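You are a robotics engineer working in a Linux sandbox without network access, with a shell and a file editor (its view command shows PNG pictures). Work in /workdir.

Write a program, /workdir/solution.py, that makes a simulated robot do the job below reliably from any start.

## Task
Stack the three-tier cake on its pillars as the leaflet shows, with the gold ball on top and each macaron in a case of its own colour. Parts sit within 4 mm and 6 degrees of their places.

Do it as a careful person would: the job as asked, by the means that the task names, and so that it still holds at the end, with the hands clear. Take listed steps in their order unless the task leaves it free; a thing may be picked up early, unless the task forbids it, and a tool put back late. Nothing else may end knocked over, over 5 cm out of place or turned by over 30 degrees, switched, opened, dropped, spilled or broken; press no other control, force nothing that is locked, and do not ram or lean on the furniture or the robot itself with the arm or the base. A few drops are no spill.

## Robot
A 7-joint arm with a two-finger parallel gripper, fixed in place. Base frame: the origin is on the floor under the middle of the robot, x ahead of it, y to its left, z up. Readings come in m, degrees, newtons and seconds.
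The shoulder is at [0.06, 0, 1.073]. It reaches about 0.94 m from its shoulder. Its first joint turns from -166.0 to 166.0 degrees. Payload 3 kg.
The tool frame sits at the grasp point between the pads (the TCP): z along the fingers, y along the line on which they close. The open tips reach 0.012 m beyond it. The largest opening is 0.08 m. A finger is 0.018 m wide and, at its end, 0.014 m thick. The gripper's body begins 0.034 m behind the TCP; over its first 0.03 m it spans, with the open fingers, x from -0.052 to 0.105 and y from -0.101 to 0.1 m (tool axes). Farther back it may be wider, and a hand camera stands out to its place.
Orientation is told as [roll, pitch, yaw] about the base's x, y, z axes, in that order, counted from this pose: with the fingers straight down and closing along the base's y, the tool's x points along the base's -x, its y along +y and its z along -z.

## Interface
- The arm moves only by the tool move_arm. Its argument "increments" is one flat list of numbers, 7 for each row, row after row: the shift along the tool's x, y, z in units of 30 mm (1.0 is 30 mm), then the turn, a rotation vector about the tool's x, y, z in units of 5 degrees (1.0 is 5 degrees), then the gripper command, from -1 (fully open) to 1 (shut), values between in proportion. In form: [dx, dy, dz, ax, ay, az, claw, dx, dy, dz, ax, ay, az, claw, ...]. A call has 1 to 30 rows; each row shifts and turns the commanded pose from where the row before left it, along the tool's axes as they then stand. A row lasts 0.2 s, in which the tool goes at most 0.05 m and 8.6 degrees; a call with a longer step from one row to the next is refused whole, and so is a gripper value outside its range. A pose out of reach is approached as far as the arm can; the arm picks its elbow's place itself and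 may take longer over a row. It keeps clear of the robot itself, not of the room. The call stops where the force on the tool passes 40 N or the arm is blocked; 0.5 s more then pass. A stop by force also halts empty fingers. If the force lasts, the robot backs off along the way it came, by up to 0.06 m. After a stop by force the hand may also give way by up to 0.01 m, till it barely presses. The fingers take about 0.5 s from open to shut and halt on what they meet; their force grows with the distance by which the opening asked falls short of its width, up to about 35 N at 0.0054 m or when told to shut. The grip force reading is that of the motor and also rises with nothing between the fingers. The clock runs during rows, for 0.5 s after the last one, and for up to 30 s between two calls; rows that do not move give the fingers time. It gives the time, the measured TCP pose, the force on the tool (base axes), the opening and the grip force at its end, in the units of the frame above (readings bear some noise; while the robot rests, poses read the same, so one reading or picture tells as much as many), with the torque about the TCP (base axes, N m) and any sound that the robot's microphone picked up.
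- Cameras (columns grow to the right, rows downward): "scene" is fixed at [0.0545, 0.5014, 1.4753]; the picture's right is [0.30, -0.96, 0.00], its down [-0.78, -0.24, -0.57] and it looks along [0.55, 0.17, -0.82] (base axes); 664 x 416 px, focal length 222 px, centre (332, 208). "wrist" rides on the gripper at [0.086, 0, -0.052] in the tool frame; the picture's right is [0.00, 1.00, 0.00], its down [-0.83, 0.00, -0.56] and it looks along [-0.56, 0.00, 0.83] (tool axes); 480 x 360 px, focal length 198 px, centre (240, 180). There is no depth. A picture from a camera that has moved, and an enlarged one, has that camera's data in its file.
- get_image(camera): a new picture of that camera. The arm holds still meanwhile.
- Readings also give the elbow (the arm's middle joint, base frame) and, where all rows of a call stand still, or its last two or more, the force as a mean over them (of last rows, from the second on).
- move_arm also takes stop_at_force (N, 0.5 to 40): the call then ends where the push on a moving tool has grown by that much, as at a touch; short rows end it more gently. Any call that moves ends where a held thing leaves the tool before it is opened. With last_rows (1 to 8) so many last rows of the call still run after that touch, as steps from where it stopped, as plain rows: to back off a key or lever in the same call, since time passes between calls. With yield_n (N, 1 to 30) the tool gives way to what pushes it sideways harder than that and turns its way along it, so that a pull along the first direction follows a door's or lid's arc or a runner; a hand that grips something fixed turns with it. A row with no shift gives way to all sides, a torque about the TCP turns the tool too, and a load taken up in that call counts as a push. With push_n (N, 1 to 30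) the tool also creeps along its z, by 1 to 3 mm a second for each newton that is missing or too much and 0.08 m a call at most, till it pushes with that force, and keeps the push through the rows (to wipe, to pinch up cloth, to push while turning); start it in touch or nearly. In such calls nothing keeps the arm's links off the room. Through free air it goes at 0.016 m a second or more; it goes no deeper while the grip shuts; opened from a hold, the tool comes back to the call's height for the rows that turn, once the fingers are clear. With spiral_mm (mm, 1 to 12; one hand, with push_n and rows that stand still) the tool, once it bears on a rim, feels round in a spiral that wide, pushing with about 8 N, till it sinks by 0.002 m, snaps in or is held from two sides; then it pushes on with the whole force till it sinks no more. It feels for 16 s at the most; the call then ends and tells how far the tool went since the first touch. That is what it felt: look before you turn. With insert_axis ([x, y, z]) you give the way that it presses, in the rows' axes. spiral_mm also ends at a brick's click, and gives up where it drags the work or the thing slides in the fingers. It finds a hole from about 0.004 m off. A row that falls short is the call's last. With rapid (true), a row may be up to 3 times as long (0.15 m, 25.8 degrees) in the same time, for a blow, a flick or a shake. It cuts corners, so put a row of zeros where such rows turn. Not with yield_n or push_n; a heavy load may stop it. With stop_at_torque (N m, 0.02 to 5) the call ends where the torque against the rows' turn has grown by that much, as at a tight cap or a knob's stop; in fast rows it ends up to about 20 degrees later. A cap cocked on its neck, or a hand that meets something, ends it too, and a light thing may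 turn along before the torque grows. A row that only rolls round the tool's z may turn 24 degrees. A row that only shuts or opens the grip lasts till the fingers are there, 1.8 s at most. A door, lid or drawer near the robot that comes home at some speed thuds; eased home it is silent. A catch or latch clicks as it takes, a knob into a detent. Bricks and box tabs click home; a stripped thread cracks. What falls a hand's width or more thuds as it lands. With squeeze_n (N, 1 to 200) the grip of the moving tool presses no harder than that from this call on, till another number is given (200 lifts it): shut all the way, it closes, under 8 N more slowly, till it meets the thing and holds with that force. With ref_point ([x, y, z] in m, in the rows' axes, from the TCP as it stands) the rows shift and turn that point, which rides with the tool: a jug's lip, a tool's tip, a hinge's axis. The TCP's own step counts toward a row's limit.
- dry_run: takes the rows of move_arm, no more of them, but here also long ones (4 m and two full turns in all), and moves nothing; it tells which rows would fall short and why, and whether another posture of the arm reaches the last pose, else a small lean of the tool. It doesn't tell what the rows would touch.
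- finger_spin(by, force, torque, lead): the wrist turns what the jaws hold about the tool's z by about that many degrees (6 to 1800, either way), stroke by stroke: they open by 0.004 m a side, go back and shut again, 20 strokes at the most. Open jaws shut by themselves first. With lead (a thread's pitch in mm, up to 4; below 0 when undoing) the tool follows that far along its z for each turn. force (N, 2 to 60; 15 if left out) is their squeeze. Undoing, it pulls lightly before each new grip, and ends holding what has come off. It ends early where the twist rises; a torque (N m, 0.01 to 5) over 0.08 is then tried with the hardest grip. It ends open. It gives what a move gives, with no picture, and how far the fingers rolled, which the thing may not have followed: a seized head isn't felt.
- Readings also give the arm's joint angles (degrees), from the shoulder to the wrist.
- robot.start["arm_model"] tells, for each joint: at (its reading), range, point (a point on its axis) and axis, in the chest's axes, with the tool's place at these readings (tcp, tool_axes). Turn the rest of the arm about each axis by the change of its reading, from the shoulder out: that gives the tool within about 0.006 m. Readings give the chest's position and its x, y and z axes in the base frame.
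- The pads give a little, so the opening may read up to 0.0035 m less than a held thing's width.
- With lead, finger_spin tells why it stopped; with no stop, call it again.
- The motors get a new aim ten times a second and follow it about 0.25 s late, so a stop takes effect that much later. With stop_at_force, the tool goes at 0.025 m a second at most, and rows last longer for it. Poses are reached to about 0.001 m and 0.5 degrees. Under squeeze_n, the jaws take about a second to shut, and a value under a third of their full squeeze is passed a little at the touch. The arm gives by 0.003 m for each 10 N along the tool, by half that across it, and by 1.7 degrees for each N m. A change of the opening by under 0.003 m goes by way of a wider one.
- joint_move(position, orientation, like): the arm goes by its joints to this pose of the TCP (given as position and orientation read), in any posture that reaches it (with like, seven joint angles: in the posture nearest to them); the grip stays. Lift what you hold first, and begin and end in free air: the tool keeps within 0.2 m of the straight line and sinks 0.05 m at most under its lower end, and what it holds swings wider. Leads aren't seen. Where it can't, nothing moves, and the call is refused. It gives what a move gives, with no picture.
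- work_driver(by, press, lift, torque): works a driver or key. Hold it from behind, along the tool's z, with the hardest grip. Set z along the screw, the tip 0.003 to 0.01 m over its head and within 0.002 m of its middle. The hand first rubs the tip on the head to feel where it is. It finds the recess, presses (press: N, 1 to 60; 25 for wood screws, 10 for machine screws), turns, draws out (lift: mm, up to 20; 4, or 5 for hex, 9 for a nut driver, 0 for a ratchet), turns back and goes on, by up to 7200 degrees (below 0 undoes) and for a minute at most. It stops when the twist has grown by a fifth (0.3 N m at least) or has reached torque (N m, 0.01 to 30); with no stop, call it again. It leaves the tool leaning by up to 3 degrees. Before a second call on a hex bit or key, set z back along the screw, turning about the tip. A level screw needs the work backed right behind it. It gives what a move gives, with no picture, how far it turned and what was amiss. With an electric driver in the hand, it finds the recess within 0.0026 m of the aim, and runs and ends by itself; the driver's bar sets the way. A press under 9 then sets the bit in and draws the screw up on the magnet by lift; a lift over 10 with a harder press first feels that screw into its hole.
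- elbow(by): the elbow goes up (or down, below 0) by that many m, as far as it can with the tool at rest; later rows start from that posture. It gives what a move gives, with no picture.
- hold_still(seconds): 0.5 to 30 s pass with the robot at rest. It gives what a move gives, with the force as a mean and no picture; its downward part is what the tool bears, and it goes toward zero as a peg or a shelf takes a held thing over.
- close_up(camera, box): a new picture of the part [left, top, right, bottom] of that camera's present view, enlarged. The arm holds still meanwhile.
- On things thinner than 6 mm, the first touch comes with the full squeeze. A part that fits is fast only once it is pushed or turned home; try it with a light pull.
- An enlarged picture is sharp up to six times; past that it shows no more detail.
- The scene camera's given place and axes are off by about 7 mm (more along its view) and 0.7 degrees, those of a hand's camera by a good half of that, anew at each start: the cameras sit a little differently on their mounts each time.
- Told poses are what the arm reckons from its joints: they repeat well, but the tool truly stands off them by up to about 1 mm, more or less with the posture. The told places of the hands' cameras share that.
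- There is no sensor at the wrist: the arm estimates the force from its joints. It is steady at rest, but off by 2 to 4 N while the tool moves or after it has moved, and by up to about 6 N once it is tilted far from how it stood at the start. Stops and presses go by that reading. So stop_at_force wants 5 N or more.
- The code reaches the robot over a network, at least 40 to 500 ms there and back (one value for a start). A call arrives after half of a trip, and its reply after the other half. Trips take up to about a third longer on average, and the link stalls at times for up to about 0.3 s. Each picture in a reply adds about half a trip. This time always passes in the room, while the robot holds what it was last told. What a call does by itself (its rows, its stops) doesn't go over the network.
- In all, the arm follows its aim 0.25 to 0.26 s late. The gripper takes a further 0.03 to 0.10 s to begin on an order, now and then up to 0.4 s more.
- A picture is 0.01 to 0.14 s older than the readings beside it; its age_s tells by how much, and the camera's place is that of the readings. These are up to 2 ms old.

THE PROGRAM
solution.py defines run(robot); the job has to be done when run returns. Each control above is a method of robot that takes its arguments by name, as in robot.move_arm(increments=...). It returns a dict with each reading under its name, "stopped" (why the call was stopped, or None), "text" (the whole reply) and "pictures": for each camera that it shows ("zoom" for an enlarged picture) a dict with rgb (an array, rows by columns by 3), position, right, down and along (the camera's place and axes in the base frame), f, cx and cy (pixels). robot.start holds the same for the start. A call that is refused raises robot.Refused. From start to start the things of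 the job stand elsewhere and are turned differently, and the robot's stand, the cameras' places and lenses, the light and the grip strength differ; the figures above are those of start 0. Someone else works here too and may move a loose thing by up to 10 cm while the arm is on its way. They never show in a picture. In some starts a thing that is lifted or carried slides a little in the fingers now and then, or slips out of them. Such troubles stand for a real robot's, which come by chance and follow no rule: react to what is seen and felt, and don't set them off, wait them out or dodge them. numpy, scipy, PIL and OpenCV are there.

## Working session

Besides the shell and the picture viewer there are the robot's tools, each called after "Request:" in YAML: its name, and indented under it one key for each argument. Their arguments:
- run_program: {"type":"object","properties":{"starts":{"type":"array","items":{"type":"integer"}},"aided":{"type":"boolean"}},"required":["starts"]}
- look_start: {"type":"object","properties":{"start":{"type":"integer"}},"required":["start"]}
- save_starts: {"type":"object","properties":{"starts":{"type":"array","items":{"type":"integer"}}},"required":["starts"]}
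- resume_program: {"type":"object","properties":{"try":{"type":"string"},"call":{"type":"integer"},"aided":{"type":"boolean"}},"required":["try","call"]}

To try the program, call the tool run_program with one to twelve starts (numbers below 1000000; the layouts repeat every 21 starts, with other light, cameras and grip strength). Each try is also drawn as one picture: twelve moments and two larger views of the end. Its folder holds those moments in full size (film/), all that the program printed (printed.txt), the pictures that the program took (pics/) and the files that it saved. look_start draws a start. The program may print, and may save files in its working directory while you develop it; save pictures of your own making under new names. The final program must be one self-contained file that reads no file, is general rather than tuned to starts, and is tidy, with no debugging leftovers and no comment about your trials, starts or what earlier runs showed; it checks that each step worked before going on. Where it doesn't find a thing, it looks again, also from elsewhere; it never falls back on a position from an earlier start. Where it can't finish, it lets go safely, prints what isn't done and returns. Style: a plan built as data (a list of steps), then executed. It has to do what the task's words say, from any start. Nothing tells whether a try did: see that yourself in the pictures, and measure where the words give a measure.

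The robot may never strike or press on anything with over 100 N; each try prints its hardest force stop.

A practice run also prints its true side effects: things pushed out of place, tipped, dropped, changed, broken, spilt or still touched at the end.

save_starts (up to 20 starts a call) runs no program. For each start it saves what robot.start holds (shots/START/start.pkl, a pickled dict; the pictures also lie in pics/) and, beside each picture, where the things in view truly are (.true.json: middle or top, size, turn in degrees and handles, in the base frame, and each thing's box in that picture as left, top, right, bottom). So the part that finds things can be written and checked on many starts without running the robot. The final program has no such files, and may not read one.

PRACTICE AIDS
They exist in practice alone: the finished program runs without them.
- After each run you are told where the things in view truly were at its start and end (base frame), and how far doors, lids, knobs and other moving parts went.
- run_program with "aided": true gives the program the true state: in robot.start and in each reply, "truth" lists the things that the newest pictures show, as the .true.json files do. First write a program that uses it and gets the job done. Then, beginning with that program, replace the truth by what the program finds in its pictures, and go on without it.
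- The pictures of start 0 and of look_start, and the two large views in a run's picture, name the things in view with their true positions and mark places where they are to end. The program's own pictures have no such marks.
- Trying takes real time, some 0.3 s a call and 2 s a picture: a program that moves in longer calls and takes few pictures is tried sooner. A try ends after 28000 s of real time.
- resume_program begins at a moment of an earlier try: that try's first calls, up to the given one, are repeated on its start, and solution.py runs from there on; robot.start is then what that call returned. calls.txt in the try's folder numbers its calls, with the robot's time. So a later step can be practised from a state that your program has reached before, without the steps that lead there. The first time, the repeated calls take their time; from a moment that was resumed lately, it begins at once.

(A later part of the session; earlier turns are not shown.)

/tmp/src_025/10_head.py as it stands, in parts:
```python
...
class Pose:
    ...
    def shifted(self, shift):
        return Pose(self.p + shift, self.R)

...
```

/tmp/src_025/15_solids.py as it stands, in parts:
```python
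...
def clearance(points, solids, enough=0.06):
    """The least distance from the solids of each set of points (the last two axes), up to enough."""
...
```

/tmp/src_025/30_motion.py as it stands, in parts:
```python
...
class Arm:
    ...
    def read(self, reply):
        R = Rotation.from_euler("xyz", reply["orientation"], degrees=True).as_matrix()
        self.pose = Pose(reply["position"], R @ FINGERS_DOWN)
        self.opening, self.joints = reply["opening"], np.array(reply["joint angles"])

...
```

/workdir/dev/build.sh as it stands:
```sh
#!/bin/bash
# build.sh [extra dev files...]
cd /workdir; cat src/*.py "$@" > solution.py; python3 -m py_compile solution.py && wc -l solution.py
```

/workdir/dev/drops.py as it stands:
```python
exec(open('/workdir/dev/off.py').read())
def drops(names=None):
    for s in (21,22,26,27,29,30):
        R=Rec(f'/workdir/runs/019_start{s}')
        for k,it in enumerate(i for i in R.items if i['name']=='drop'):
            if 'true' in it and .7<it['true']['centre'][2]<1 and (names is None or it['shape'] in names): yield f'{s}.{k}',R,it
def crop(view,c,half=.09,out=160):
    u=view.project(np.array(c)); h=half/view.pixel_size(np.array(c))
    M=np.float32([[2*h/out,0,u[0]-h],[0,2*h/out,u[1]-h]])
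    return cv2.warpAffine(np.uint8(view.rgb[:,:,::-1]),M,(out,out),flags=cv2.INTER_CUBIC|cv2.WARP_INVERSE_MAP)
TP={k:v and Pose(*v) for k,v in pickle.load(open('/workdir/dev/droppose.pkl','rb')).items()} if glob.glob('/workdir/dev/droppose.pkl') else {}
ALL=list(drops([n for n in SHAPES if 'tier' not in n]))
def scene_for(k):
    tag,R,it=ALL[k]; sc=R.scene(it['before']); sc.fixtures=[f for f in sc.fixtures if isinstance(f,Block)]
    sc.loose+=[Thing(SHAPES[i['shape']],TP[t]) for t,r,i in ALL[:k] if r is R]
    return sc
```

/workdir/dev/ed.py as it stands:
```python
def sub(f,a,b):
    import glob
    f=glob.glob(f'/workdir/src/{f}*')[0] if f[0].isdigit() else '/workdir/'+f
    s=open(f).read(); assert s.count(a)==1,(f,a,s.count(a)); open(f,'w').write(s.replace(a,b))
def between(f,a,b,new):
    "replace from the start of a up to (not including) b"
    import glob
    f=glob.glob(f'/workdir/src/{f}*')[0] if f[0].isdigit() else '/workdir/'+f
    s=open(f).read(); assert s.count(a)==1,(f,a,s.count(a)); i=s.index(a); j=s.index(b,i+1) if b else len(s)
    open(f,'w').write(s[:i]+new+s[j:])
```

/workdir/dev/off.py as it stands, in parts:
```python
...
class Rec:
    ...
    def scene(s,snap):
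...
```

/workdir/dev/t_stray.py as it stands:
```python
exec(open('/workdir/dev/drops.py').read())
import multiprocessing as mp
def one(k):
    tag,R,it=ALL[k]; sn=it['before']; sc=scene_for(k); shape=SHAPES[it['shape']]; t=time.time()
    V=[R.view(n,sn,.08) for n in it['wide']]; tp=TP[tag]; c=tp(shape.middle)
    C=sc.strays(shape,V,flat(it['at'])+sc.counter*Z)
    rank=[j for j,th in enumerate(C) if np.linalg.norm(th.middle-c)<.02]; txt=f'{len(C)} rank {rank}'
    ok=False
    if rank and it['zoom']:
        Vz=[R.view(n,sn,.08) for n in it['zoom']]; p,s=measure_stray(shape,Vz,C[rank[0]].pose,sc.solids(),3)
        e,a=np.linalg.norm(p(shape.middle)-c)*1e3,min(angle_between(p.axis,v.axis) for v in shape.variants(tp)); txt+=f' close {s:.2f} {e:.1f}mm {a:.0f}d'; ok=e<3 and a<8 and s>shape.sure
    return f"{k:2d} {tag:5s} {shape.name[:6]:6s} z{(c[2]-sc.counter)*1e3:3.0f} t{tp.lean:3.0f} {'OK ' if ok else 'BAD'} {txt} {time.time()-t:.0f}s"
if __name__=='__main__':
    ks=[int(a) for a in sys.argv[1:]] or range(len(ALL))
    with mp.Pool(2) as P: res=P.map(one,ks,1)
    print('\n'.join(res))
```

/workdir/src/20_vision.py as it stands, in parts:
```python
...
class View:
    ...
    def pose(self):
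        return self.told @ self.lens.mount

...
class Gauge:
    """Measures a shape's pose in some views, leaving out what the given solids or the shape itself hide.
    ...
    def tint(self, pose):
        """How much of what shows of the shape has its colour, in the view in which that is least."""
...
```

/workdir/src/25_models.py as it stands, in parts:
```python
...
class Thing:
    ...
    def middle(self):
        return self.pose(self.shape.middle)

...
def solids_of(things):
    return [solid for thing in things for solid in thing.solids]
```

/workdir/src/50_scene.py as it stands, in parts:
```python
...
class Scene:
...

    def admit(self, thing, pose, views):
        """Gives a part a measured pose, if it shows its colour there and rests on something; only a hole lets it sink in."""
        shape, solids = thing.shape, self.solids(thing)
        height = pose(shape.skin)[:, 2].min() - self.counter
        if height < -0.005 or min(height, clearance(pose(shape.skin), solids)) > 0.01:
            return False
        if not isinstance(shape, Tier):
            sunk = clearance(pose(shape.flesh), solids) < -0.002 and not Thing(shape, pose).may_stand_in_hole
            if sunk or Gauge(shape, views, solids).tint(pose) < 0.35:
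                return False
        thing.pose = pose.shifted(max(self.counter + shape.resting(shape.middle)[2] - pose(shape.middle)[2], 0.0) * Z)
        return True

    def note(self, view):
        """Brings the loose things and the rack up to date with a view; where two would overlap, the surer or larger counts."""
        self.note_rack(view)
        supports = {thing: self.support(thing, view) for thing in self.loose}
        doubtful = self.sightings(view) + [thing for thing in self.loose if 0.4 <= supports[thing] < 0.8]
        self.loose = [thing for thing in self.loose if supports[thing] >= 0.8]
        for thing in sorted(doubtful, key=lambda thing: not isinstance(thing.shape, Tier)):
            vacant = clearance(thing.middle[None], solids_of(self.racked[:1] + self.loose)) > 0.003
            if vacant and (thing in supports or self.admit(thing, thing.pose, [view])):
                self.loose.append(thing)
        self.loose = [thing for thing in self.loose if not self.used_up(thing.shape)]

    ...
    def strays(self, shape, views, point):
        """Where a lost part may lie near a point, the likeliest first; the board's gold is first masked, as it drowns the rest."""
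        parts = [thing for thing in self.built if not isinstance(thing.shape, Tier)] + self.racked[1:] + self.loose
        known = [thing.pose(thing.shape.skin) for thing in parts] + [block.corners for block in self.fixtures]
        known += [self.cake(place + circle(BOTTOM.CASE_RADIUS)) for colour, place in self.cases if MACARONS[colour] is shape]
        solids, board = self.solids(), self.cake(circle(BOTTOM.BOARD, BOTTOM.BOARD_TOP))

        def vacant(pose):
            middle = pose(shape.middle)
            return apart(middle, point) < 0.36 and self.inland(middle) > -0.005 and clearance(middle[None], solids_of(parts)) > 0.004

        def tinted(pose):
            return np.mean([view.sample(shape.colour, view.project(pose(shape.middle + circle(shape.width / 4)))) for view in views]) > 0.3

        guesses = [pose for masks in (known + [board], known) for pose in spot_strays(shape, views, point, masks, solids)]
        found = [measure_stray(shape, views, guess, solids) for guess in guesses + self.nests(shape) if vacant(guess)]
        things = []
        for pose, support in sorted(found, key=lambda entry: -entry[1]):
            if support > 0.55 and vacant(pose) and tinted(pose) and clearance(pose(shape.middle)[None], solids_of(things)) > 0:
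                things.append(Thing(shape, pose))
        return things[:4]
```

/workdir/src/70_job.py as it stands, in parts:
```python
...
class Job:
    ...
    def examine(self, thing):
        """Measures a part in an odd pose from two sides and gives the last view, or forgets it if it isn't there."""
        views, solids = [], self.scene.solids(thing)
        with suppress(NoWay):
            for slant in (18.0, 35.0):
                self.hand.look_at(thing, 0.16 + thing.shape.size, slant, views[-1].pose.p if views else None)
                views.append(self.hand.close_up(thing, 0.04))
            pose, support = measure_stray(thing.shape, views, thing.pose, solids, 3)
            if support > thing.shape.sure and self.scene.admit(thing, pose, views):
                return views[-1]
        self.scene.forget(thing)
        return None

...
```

```bash
cd /workdir; export OMP_NUM_THREADS=1; python3 - <<'E'
exec(open('/workdir/dev/ed.py').read())
between('50','    def admit(self','    def note(self, view)','''    def admit(self, thing, pose, views):
        """Gives a part a measured pose, if it shows its colour there and rests on something; only a hole lets it sink in."""
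        shape, solids = thing.shape, self.solids(thing)
        if not isinstance(shape, Tier):
            gap, sinking = (min(clearance(points, solids), points[:, 2].min() - self.counter) for points in map(pose, (shape.skin, shape.flesh)))
            sunk = sinking < -0.002 and not Thing(shape, pose).may_stand_in_hole
            if sunk or gap > 0.01 or Gauge(shape, views, solids).tint(pose) < 0.35:
                return False
        thing.pose = pose.shifted(max(self.counter + shape.resting(shape.middle)[2] - pose(shape.middle)[2], 0.0) * Z)
        return True

''')
sub('70','''            if support > thing.shape.sure and self.scene.admit(thing, pose, views):
''','''            above_counter = pose(thing.shape.skin)[:, 2].min() > self.scene.counter - 0.005
            if support > thing.shape.sure and above_counter and self.scene.admit(thing, pose, views):
''')
sub('50','''            if support > 0.55 and vacant(pose) and tinted(pose) and clearance(pose(shape.middle)[None], solids_of(things)) > 0:
                things.append(Thing(shape, pose))
''','''            thing = Thing(shape, pose)
            new = clearance(thing.middle[None], solids_of(things)) > 0
            if support > 0.55 and new and vacant(pose) and tinted(pose) and self.rests(thing, 0.004):
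                things.append(thing)
''')
between('50','    def admit(self','    def note(self, view)','''    def rests(self, thing, slack=0.002):
        """Whether a part touches something without being sunk into it, unless that may be a hole."""
        gap, sinking = (min(clearance(points, self.solids(thing)), points[:, 2].min() - self.counter)
                        for points in map(thing.pose, (thing.shape.skin, thing.shape.flesh)))
        return gap < 5 * slack and (sinking > -slack or thing.may_stand_in_hole)

    def admit(self, thing, pose, views):
        """Gives a part a measured pose, raised out of the counter, if it rests there and shows its colour."""
        shape, rough = thing.shape, thing.pose
        thing.pose = pose.shifted(max(self.counter + shape.resting(shape.middle)[2] - pose(shape.middle)[2], 0.0) * Z)
        if isinstance(shape, Tier) or (self.rests(thing) and Gauge(shape, views, self.solids(thing)).tint(pose) > 0.35):
            return True
        thing.pose = rough
        return False

''')
sub('dev/t_stray.py',"ok=e<3 and a<8 and s>shape.sure","th=Thing(shape,p); ad=sc.admit(th,p,Vz); txt+=f' admit {ad} rests {sc.rests(th)} tint {Gauge(shape,Vz,sc.solids()).tint(p):.2f}'; ok=e<3 and a<8 and s>shape.sure and ad")
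E
python3 dev/t_note.py | grep -v "macaron ghost" | cut -c1-150; timeout 550 python3 dev/t_stray.py > /tmp/stray.txt 2>&1 &
sleep 1
```

```text
022_start0 true 7 ghost ['pink', 'yell', 'teal'] old 11 missing ['pink', 'gold']
022_start1 true 8 ghost ['pink'] old 10 missing ['pink']
022_start23 true 8 ghost ['pink'] old 10 missing ['pink']
022_start27 true 8 ghost ['pink'] old 9 missing ['pink']
022_start3 true 8 ghost ['pink'] old 9 missing ['pink']
022_start4 true 8 ghost ['pink'] old 9 missing ['pink']
022_start5 true 8 ghost ['pink'] old 11 missing ['pink']
022_start7 true 9 ghost [] old 9 missing []
022_start8 true 8 ghost ['pink'] old 9 missing ['pink']
022_start9 true 8 ghost ['pink', 'teal'] old 11 missing ['pink']
025_start42 true 8 ghost ['pink', 'teal'] old 11 missing ['pink']
025_start43 true 8 ghost ['pink'] old 10 missing ['pink']
025_start46 true 8 ghost ['pink'] old 9 missing ['pink']
025_start47 true 8 ghost ['pink'] old 11 missing ['pink']
025_start48 true 8 ghost ['pink', 'pink'] old 10 missing ['pink']
025_start49 true 8 ghost ['pink'] old 9 missing ['pink']
025_start50 true 8 ghost ['pink', 'teal'] old 11 missing ['pink']
pink true tint [0.98 0.99 1.   1.  ] ghosts [np.float64(1.0), np.float64(1.0), np.float64(0.99), np.float64(1.0), np.float64(1.0), np.float64(1.0), np
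teal true tint [0.62 0.69 0.94 0.99] ghosts [np.float64(1.0), np.float64(1.0), np.float64(1.0), np.float64(0.06), np.float64(1.0)]
yell true tint [0.96 0.99 1.   1.  ] ghosts [np.float64(0.09), np.float64(0.34), 0.0, np.float64(0.5), 0.0, 0.0, np.float64(0.9), np.float64(0.91), 0.
gold true tint [0.82 0.87 0.91 1.  ] ghosts []
```

```bash
cd /workdir; sleep 420; cat /tmp/stray.txt; pgrep -f t_stray | wc -l
```

```text
4
```

```bash
cd /workdir; sleep 125; cat /tmp/stray.txt; pgrep -f t_stray | wc -l; python3 -c "
exec(open('/workdir/dev/drops.py').read()); print(len(ALL))"
```

```text
0
59
```

```bash
cd /workdir; export OMP_NUM_THREADS=1; nohup python3 dev/t_stray.py > /tmp/stray.txt 2>&1 &
cd /workdir; dev/build.sh dev/trailer.py; cp -r src /tmp/src_026
```

```text
2356 solution.py
```

Request:
run_program:
  starts: [43,45,47,51,63,65,67,69,70,71]
  aided: true

```text
start 43: the program ran to its end; ended at 1407 s after 892 calls; force stops 0; side effects: none; picture: runs/026_start43/film.png
truly, at the start (base frame, m): middle tier middle [0.231, 0.713, 0.774], turned -134.0 degrees; top tier middle [0.031, 0.678, 0.77], turned 35.0 degrees; long pillar middle [0.689, 0.469, 0.801], turned 125.0 degrees; long pillar middle [0.716, 0.432, 0.801], turned 125.0 degrees; long pillar middle [0.743, 0.394, 0.801], turned 125.0 degrees; long pillar middle [0.769, 0.356, 0.801], turned 125.0 degrees; short pillar middle [0.645, 0.438, 0.792], turned 125.0 degrees; short pillar middle [0.672, 0.4, 0.792], turned 125.0 degrees; short pillar middle [0.698, 0.363, 0.792], turned 125.0 degrees; short pillar middle [0.725, 0.325, 0.792], turned 125.0 degrees; chocolate ball middle [0.632, 0.083, 0.751], turned -80.0 degrees; teal macaron middle [0.503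, 0.309, 0.757], turned 110.0 degrees; yellow macaron middle [0.75, 0.177, 0.752], turned -171.0 degrees; pink macaron middle [0.477, 0.244, 0.757], turned -133.0 degrees; teal macaron middle [0.39, 0.222, 0.755], turned 160.0 degrees; yellow macaron middle [0.537, 0.057, 0.752], turned 105.0 degrees
truly, at the end (base frame, m): middle tier middle [0.361, 0.474, 0.88], turned -46.0 degrees; top tier middle [0.36, 0.473, 0.972], turned -45.0 degrees; chocolate ball middle [0.36, 0.473, 0.998], turned -65.0 degrees; teal macaron middle [0.444, 0.391, 0.764], turned -70.0 degrees; yellow macaron middle [0.473, 0.504, 0.764], turned 70.0 degrees; pink macaron middle [0.39, 0.587, 0.764], turned -133.0 degrees; teal macaron middle [0.278, 0.557, 0.764], turned -102.0 degrees; yellow macaron middle [0.247, 0.444, 0.764], turned -136.0 degrees; pink macaron middle [0.331, 0.361, 0.764], turned 52.0 degrees; macaron slate middle [0.52, 0.209, 0.742], turned -45.0 degrees
long pillar 1 into the bottom tier: it slipped from the fingers
long pillar 3 into the bottom tier: it slipped from the fingers
long pillar 4 into the bottom tier: it slipped from the fingers
The cake is stacked.

start 45: the program ran to its end; ended at 1182 s after 842 calls; force stops 0; side effects: none; picture: runs/026_start45/film.png
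truly, at the start (base frame, m): middle tier middle [0.351, 0.565, 0.774], turned -59.0 degrees; top tier middle [0.202, 0.453, 0.77], turned -130.0 degrees; long pillar middle [0.755, 0.245, 0.801], turned 137.0 degrees; long pillar middle [0.789, 0.214, 0.801], turned 137.0 degrees; long pillar middle [0.822, 0.183, 0.801], turned 137.0 degrees; long pillar middle [0.856, 0.152, 0.801], turned 137.0 degrees; short pillar middle [0.718, 0.206, 0.792], turned 137.0 degrees; short pillar middle [0.752, 0.175, 0.792], turned 137.0 degrees; short pillar middle [0.786, 0.143, 0.792], turned 137.0 degrees; short pillar middle [0.819, 0.112, 0.792], turned 137.0 degrees; chocolate ball middle [0.776, 0.393, 0.751], turned 27.0 degrees; teal macaron middle [0.595, 0.13, 0.757], turned -176.0 degrees; yellow macaron middle [0.782, 0.056, 0.756], turned 50.0 degrees; pink macaron middle [0.734, -0.074, 0.752], turned 120.0 degrees; teal macaron middle [0.659, -0.002, 0.757], turned -162.0 degrees; yellow macaron middle [0.713, 0.038, 0.757], turned 127.0 degrees
truly, at the end (base frame, m): middle tier middle [0.502, 0.333, 0.88], turned -135.0 degrees; top tier middle [0.503, 0.334, 0.972], turned 135.0 degrees; long pillar middle [0.502, 0.286, 0.807], turned 101.0 degrees; long pillar middle [0.455, 0.332, 0.807], turned 117.0 degrees; short pillar middle [0.502, 0.367, 0.912], turned 153.0 degrees; short pillar middle [0.503, 0.299, 0.912], turned -168.0 degrees; short pillar middle [0.469, 0.333, 0.912], turned 129.0 degrees; chocolate ball middle [0.482, 0.322, 1.01], turned -60.0 degrees; teal macaron middle [0.419, 0.416, 0.764], turned -100.0 degrees; yellow macaron middle [0.39, 0.303, 0.764], turned 4.0 degrees; pink macaron middle [0.533, 0.447, 0.764], turned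 105.0 degrees; teal macaron middle [0.586, 0.25, 0.764], turned -162.0 degrees; pink macaron middle [0.473, 0.218, 0.764], turned -33.0 degrees
pink macaron into case 5: it slipped from the fingers
middle tier onto the long pillars: it slipped from the fingers
gold ball into the top tier: it doesn't go into its seat
The cake is stacked.

start 47: the program ran to its end; ended at 457 s after 300 calls; force stops 0; side effects: none; picture: runs/026_start47/film.png
truly, at the start (base frame, m): middle tier middle [0.139, 0.72, 0.774], turned -39.0 degrees; top tier middle [0.006, 0.588, 0.77], turned 12.0 degrees; long pillar middle [0.569, 0.374, 0.801], turned 135.0 degrees; long pillar middle [0.602, 0.342, 0.801], turned 135.0 degrees; long pillar middle [0.634, 0.309, 0.801], turned 135.0 degrees; long pillar middle [0.667, 0.276, 0.801], turned 135.0 degrees; short pillar middle [0.531, 0.336, 0.792], turned 135.0 degrees; short pillar middle [0.564, 0.303, 0.792], turned 135.0 degrees; short pillar middle [0.596, 0.271, 0.792], turned 135.0 degrees; short pillar middle [0.629, 0.238, 0.792], turned 135.0 degrees; chocolate ball middle [0.582, 0.224, 0.751], turned 10.0 degrees; teal macaron middle [0.75, 0.399, 0.752], turned 50.0 degrees; yellow macaron middle [0.36, 0.214, 0.755], turned 143.0 degrees; pink macaron middle [0.741, 0.165, 0.752], turned 39.0 degrees; teal macaron middle [0.437, 0.272, 0.757], turned 97.0 degrees; yellow macaron middle [0.803, 0.346, 0.752], turned -111.0 degrees
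truly, at the end (base frame, m): middle tier middle [0.139, 0.72, 0.774], turned -39.0 degrees; top tier middle [0.006, 0.588, 0.77], turned 12.0 degrees; long pillar middle [0.569, 0.374, 0.801], turned 135.0 degrees; long pillar middle [0.602, 0.342, 0.801], turned 135.0 degrees; long pillar middle [0.634, 0.309, 0.801], turned 135.0 degrees; long pillar middle [0.667, 0.276, 0.801], turned 135.0 degrees; short pillar middle [0.531, 0.336, 0.792], turned 135.0 degrees; short pillar middle [0.564, 0.303, 0.792], turned 135.0 degrees; short pillar middle [0.596, 0.271, 0.792], turned 135.0 degrees; short pillar middle [0.629, 0.238, 0.792], turned 135.0 degrees; chocolate ball middle [0.582, 0.224, 0.751], turned 10.0 degrees; teal macaron middle [0.409, 0.356, 0.764], turned -174.0 degrees; yellow macaron middle [0.211, 0.408, 0.764], turned -35.0 degrees; pink macaron middle [0.885, 0.372, 0.752], turned -101.0 degrees; yellow macaron middle [0.439, 0.469, 0.764], turned 70.0 degrees; pink macaron middle [0.295, 0.325, 0.764], turned 35.0 degrees
pink macaron into case 6: it slipped from the fingers
pink macaron into case 6: the fingers have no room round it
pink macaron into case 6: the fingers have no room round it
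pink macaron into case 6: the fingers have no room round it
pink macaron into case 6: the fingers have no room round it
pink macaron into case 6: the fingers have no room round it
pink macaron into case 6: the fingers have no room round it
pink macaron into case 6: the fingers have no room round it
Not done: pink macaron into case 6; long pillar 1 into the bottom tier; long pillar 2 into the bottom tier; long pillar 3 into the bottom tier; long pillar 4 into the bottom tier; middle tier onto the long pillars; short pillar 1 into the middle tier; short pillar 2 into the middle tier; short pillar 3 into the middle tier; short pillar 4 into the middle tier; top tier onto the short pillars; gold ball into the top tier

start 51: the program ran to its end; ended at 1008 s after 710 calls; force stops 0; side effects: none; picture: runs/026_start51/film.png
truly, at the start (base frame, m): middle tier middle [0.173, 0.776, 0.774], turned -176.0 degrees; top tier middle [0.054, 0.591, 0.77], turned 45.0 degrees; long pillar middle [0.569, 0.445, 0.801], turned 135.0 degrees; long pillar middle [0.602, 0.412, 0.801], turned 135.0 degrees; long pillar middle [0.634, 0.38, 0.801], turned 135.0 degrees; long pillar middle [0.667, 0.347, 0.801], turned 135.0 degrees; short pillar middle [0.531, 0.407, 0.792], turned 135.0 degrees; short pillar middle [0.564, 0.374, 0.792], turned 135.0 degrees; short pillar middle [0.596, 0.342, 0.792], turned 135.0 degrees; short pillar middle [0.629, 0.309, 0.792], turned 135.0 degrees; chocolate ball middle [0.61, 0.239, 0.751], turned -168.0 degrees; teal macaron middle [0.462, 0.114, 0.752], turned -37.0 degrees; yellow macaron middle [0.396, 0.267, 0.757], turned 166.0 degrees; pink macaron middle [0.573, 0.136, 0.752], turned 96.0 degrees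; teal macaron middle [0.429, 0.203, 0.754], turned -128.0 degrees; yellow macaron middle [0.652, 0.544, 0.752], turned -54.0 degrees
truly, at the end (base frame, m): middle tier middle [0.325, 0.51, 0.88], turned 135.0 degrees; top tier middle [-0.091, 0.717, 0.77], turned 39.0 degrees; long pillar middle [0.278, 0.509, 0.807], turned 166.0 degrees; long pillar middle [0.325, 0.463, 0.807], turned 44.0 degrees; short pillar middle [0.325, 0.544, 0.912], turned 153.0 degrees; short pillar middle [0.291, 0.51, 0.912], turned -163.0 degrees; short pillar middle [0.359, 0.51, 0.912], turned 148.0 degrees; short pillar middle [0.325, 0.476, 0.912], turned -170.0 degrees; chocolate ball middle [0.61, 0.239, 0.751], turned -168.0 degrees; teal macaron middle [0.243, 0.592, 0.764], turned 81.0 degrees; yellow macaron middle [0.211, 0.48, 0.764], turned -89.0 degrees; pink macaron middle [0.355, 0.621, 0.764], turned 140.0 degrees; teal macaron middle [0.409, 0.427, 0.764], turned 157.0 degrees; yellow macaron middle [0.438, 0.54, 0.764], turned 66.0 degrees; pink macaron middle [0.295, 0.396, 0.764], turned 59.0 degrees; macaron slate middle [0.485, 0.266, 0.742], turned -47.0 degrees
top tier onto the short pillars: it has no free way to the counter's edge
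top tier onto the short pillars: it has no free way to the counter's edge
top tier onto the short pillars: it has no free way to the counter's edge
top tier onto the short pillars: it has no free way to the counter's edge
top tier onto the short pillars: it has no free way to the counter's edge
top tier onto the short pillars: it has no free way to the counter's edge
top tier onto the short pillars: it has no free way to the counter's edge
top tier onto the short pillars: it has no free way to the counter's edge
Not done: top tier onto the short pillars; gold ball into the top tier

start 63: the program ran to its end; ended at 1659 s after 905 calls; force stops 0; side effects: tc top on the floor; picture: runs/026_start63/film.png
truly, at the start (base frame, m): middle tier middle [0.128, 0.736, 0.774], turned -84.0 degrees; top tier middle [0.028, 0.561, 0.77], turned -46.0 degrees; long pillar middle [0.562, 0.398, 0.801], turned 130.0 degrees; long pillar middle [0.592, 0.363, 0.801], turned 130.0 degrees; long pillar middle [0.621, 0.327, 0.801], turned 130.0 degrees; long pillar middle [0.65, 0.292, 0.801], turned 130.0 degrees; short pillar middle [0.521, 0.363, 0.792], turned 130.0 degrees; short pillar middle [0.55, 0.328, 0.792], turned 130.0 degrees; short pillar middle [0.58, 0.293, 0.792], turned 130.0 degrees; short pillar middle [0.609, 0.257, 0.792], turned 130.0 degrees; chocolate ball middle [0.614, 0.144, 0.754], turned -108.0 degrees; teal macaron middle [0.689, 0.448, 0.752], turned 0.0 degrees; yellow macaron middle [0.441, 0.227, 0.757], turned -146.0 degrees; pink macaron middle [0.554, -0.008, 0.752], turned -42.0 degrees; teal macaron middle [0.458, 0.058, 0.752], turned -159.0 degrees; yellow macaron middle [0.77, 0.293, 0.752], turned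 -140.0 degrees
truly, at the end (base frame, m): middle tier middle [0.326, 0.439, 0.88], turned -45.0 degrees; top tier middle [0.134, 0.6, 0.03], turned -79.0 degrees; long pillar middle [0.325, 0.485, 0.807], turned 150.0 degrees; long pillar middle [0.279, 0.439, 0.807], turned 165.0 degrees; long pillar middle [0.372, 0.438, 0.807], turned 147.0 degrees; short pillar middle [0.326, 0.473, 0.912], turned 149.0 degrees; short pillar middle [0.292, 0.439, 0.912], turned -151.0 degrees; short pillar middle [0.36, 0.439, 0.912], turned 140.0 degrees; short pillar middle [0.326, 0.406, 0.912], turned 94.0 degrees; chocolate ball middle [0.614, 0.144, 0.754], turned -108.0 degrees; teal macaron middle [0.407, 0.356, 0.764], turned 1.0 degrees; yellow macaron middle [0.212, 0.408, 0.764], turned -11.0 degrees; pink macaron middle [0.295, 0.325, 0.764], turned -177.0 degrees; teal macaron middle [0.243, 0.522, 0.764], turned -38.0 degrees; yellow macaron middle [0.438, 0.468, 0.764], turned 42.0 degrees; pink macaron middle [0.355, 0.552, 0.764], turned 143.0 degrees
top tier onto the short pillars: it slipped from the fingers
top tier onto the short pillars: no top tier is in sight
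top tier onto the short pillars: no top tier is in sight
top tier onto the short pillars: no top tier is in sight
Not done: top tier onto the short pillars; gold ball into the top tier

start 65: the program ran to its end; ended at 1044 s after 762 calls; force stops 0; side effects: none; picture: runs/026_start65/film.png
truly, at the start (base frame, m): middle tier middle [0.093, 0.749, 0.774], turned -140.0 degrees; top tier middle [-0.018, 0.598, 0.77], turned -64.0 degrees; long pillar middle [0.499, 0.445, 0.801], turned 135.0 degrees; long pillar middle [0.531, 0.412, 0.801], turned 135.0 degrees; long pillar middle [0.564, 0.38, 0.801], turned 135.0 degrees; long pillar middle [0.596, 0.347, 0.801], turned 135.0 degrees; short pillar middle [0.46, 0.407, 0.792], turned 135.0 degrees; short pillar middle [0.493, 0.374, 0.792], turned 135.0 degrees; short pillar middle [0.525, 0.342, 0.792], turned 135.0 degrees; short pillar middle [0.558, 0.309, 0.792], turned 135.0 degrees; chocolate ball middle [0.414, 0.384, 0.751], turned -91.0 degrees; teal macaron middle [0.335, 0.21, 0.755], turned -54.0 degrees; yellow macaron middle [0.419, 0.165, 0.757], turned 92.0 degrees; pink macaron middle [0.55, 0.152, 0.752], turned -131.0 degrees; teal macaron middle [0.515, 0.267, 0.753], turned 34.0 degrees; yellow macaron middle [0.694, 0.437, 0.752], turned 78.0 degrees
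truly, at the end (base frame, m): middle tier middle [0.255, 0.51, 0.88], turned 135.0 degrees; top tier middle [0.255, 0.511, 0.972], turned -135.0 degrees; chocolate ball middle [0.255, 0.51, 0.998], turned 136.0 degrees; teal macaron middle [0.173, 0.592, 0.764], turned 34.0 degrees; yellow macaron middle [0.141, 0.479, 0.764], turned -136.0 degrees; pink macaron middle [0.225, 0.396, 0.764], turned 77.0 degrees; teal macaron middle [0.337, 0.427, 0.764], turned 79.0 degrees; pink macaron middle [0.285, 0.623, 0.764], turned -154.0 degrees; macaron slate middle [0.414, 0.244, 0.742], turned -45.0 degrees
pink macaron into case 3: it is no longer where it was
The cake is stacked.

start 67: the program ran to its end; ended at 1080 s after 728 calls; force stops 0; side effects: none; picture: runs/026_start67/film.png
truly, at the start (base frame, m): middle tier middle [0.25, 0.693, 0.774], turned -46.0 degrees; top tier middle [0.101, 0.586, 0.77], turned 83.0 degrees; long pillar middle [0.706, 0.395, 0.801], turned 160.0 degrees; long pillar middle [0.749, 0.38, 0.801], turned 160.0 degrees; long pillar middle [0.792, 0.364, 0.801], turned 160.0 degrees; long pillar middle [0.835, 0.348, 0.801], turned 160.0 degrees; short pillar middle [0.687, 0.345, 0.792], turned 160.0 degrees; short pillar middle [0.73, 0.329, 0.792], turned 160.0 degrees; short pillar middle [0.773, 0.313, 0.792], turned 160.0 degrees; short pillar middle [0.816, 0.297, 0.792], turned 160.0 degrees; chocolate ball middle [0.601, 0.148, 0.756], turned 93.0 degrees; teal macaron middle [0.707, 0.008, 0.752], turned 79.0 degrees; yellow macaron middle [0.464, 0.172, 0.756], turned 55.0 degrees; pink macaron middle [0.662, 0.188, 0.754], turned 63.0 degrees; teal macaron middle [0.58, 0.206,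 0.757], turned -34.0 degrees; yellow macaron middle [0.597, 0.017, 0.755], turned -140.0 degrees
truly, at the end (base frame, m): middle tier middle [0.432, 0.404, 0.88], turned 45.0 degrees; top tier middle [0.432, 0.404, 0.972], turned -135.0 degrees; long pillar middle [0.431, 0.356, 0.807], turned -94.0 degrees; chocolate ball middle [0.432, 0.404, 0.998], turned -65.0 degrees; teal macaron middle [0.515, 0.32, 0.764], turned -101.0 degrees; yellow macaron middle [0.318, 0.373, 0.764], turned -95.0 degrees; pink macaron middle [0.401, 0.291, 0.764], turned 79.0 degrees; teal macaron middle [0.348, 0.486, 0.764], turned 70.0 degrees; yellow macaron middle [0.544, 0.434, 0.764], turned -170.0 degrees; pink macaron middle [0.462, 0.517, 0.764], turned -138.0 degrees; macaron slate middle [0.59, 0.138, 0.742], turned -45.0 degrees
The cake is stacked.

start 69: the program ran to its end; ended at 1115 s after 772 calls; force stops 0; side effects: none; picture: runs/026_start69/film.png
truly, at the start (base frame, m): middle tier middle [0.296, 0.633, 0.774], turned -43.0 degrees; top tier middle [0.106, 0.578, 0.77], turned 151.0 degrees; long pillar middle [0.683, 0.308, 0.801], turned 136.0 degrees; long pillar middle [0.716, 0.276, 0.801], turned 136.0 degrees; long pillar middle [0.75, 0.245, 0.801], turned 136.0 degrees; long pillar middle [0.783, 0.213, 0.801], turned 136.0 degrees; short pillar middle [0.646, 0.269, 0.792], turned 136.0 degrees; short pillar middle [0.679, 0.237, 0.792], turned 136.0 degrees; short pillar middle [0.712, 0.206, 0.792], turned 136.0 degrees; short pillar middle [0.745, 0.174, 0.792], turned 136.0 degrees; chocolate ball middle [0.825, 0.319, 0.751], turned -180.0 degrees; teal macaron middle [0.631, 0.075, 0.757], turned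 -139.0 degrees; yellow macaron middle [0.556, 0.267, 0.755], turned -131.0 degrees; pink macaron middle [0.726, 0.054, 0.752], turned -135.0 degrees; teal macaron middle [0.614, 0.001, 0.755], turned -175.0 degrees; yellow macaron middle [0.771, 0.399, 0.752], turned -65.0 degrees
truly, at the end (base frame, m): middle tier middle [0.432, 0.403, 0.88], turned 45.0 degrees; top tier middle [0.432, 0.404, 0.972], turned 44.0 degrees; long pillar middle [0.385, 0.403, 0.807], turned 177.0 degrees; long pillar middle [0.431, 0.357, 0.807], turned 62.0 degrees; short pillar middle [0.398, 0.403, 0.912], turned -136.0 degrees; short pillar middle [0.466, 0.403, 0.912], turned 132.0 degrees; short pillar middle [0.431, 0.369, 0.912], turned 100.0 degrees; chocolate ball middle [0.445, 0.418, 1.024], turned -70.0 degrees; teal macaron middle [0.514, 0.321, 0.764], turned -160.0 degrees; yellow macaron middle [0.318, 0.373, 0.764], turned 79.0 degrees; yellow macaron middle [0.545, 0.433, 0.764], turned 100.0 degrees; pink macaron middle [0.402, 0.29, 0.764], turned -5.0 degrees; macaron slate middle [0.59, 0.138, 0.742], turned -45.0 degrees
The cake is stacked.

start 70: the program ran to its end; ended at 1212 s after 790 calls; force stops 0; side effects: none; picture: runs/026_start70/film.png
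truly, at the start (base frame, m): middle tier middle [0.273, 0.677, 0.774], turned 49.0 degrees; top tier middle [0.159, 0.53, 0.77], turned -18.0 degrees; long pillar middle [0.661, 0.36, 0.801], turned 138.0 degrees; long pillar middle [0.695, 0.329, 0.801], turned 138.0 degrees; long pillar middle [0.729, 0.298, 0.801], turned 138.0 degrees; long pillar middle [0.763, 0.268, 0.801], turned 138.0 degrees; short pillar middle [0.625, 0.321, 0.792], turned 138.0 degrees; short pillar middle [0.659, 0.29, 0.792], turned 138.0 degrees; short pillar middle [0.693, 0.259, 0.792], turned 138.0 degrees; short pillar middle [0.727, 0.228, 0.792], turned 138.0 degrees; chocolate ball middle [0.807, 0.439, 0.751], turned 26.0 degrees; teal macaron middle [0.549, 0.107, 0.757], turned 160.0 degrees; yellow macaron middle [0.562, 0.231, 0.757], turned 63.0 degrees; pink macaron middle [0.891, 0.217, 0.752], turned -168.0 degrees; teal macaron middle [0.622, 0.158, 0.757], turned -32.0 degrees; yellow macaron middle [0.76, 0.058, 0.752], turned -143.0 degrees
truly, at the end (base frame, m): middle tier middle [0.431, 0.404, 0.88], turned 135.0 degrees; top tier middle [0.432, 0.404, 0.972], turned -45.0 degrees; long pillar middle [0.385, 0.403, 0.807], turned 120.0 degrees; long pillar middle [0.431, 0.356, 0.807], turned 119.0 degrees; chocolate ball middle [0.431, 0.404, 0.998], turned -86.0 degrees; yellow macaron middle [0.317, 0.372, 0.764], turned -147.0 degrees; pink macaron middle [0.462, 0.516, 0.764], turned 72.0 degrees; teal macaron middle [0.515, 0.32, 0.764], turned 103.0 degrees; yellow macaron middle [0.545, 0.433, 0.764], turned 113.0 degrees; pink macaron middle [0.401, 0.29, 0.764], turned 75.0 degrees; macaron slate middle [0.593, 0.146, 0.742], turned -34.0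 degrees
gold ball into the top tier: it doesn't sit right
The cake is stacked.

start 71: the program ran to its end; ended at 1088 s after 778 calls; force stops 0; side effects: none; picture: runs/026_start71/film.png
truly, at the start (base frame, m): middle tier middle [0.142, 0.74, 0.774], turned 133.0 degrees; top tier middle [0.051, 0.585, 0.77], turned -58.0 degrees; long pillar middle [0.553, 0.392, 0.801], turned 140.0 degrees; long pillar middle [0.588, 0.362, 0.801], turned 140.0 degrees; long pillar middle [0.623, 0.332, 0.801], turned 140.0 degrees; long pillar middle [0.658, 0.303, 0.801], turned 140.0 degrees; short pillar middle [0.518, 0.351, 0.792], turned 140.0 degrees; short pillar middle [0.553, 0.321, 0.792], turned 140.0 degrees; short pillar middle [0.588, 0.291, 0.792], turned 140.0 degrees; short pillar middle [0.623, 0.262, 0.792], turned 140.0 degrees; chocolate ball middle [0.741, 0.369, 0.751], turned -149.0 degrees; teal macaron middle [0.657, 0.048, 0.752], turned 32.0 degrees; yellow macaron middle [0.48, 0.198, 0.757], turned -97.0 degrees; pink macaron middle [0.405, 0.119, 0.752], turned 136.0 degrees; teal macaron middle [0.543, 0.074, 0.756], turned 38.0 degrees; yellow macaron middle [0.743, 0.187, 0.752], turned -139.0 degrees
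truly, at the end (base frame, m): middle tier middle [0.325, 0.439, 0.88], turned -135.0 degrees; top tier middle [0.325, 0.439, 0.972], turned -135.0 degrees; chocolate ball middle [0.325, 0.439, 0.998], turned -70.0 degrees; teal macaron middle [0.408, 0.356, 0.764], turned -133.0 degrees; yellow macaron middle [0.212, 0.409, 0.764], turned 38.0 degrees; pink macaron middle [0.295, 0.325, 0.764], turned 1.0 degrees; teal macaron middle [0.243, 0.522, 0.764], turned 171.0 degrees; yellow macaron middle [0.439, 0.469, 0.764], turned -139.0 degrees; macaron slate middle [0.49, 0.186, 0.742], turned -40.0 degrees
The cake is stacked.
```

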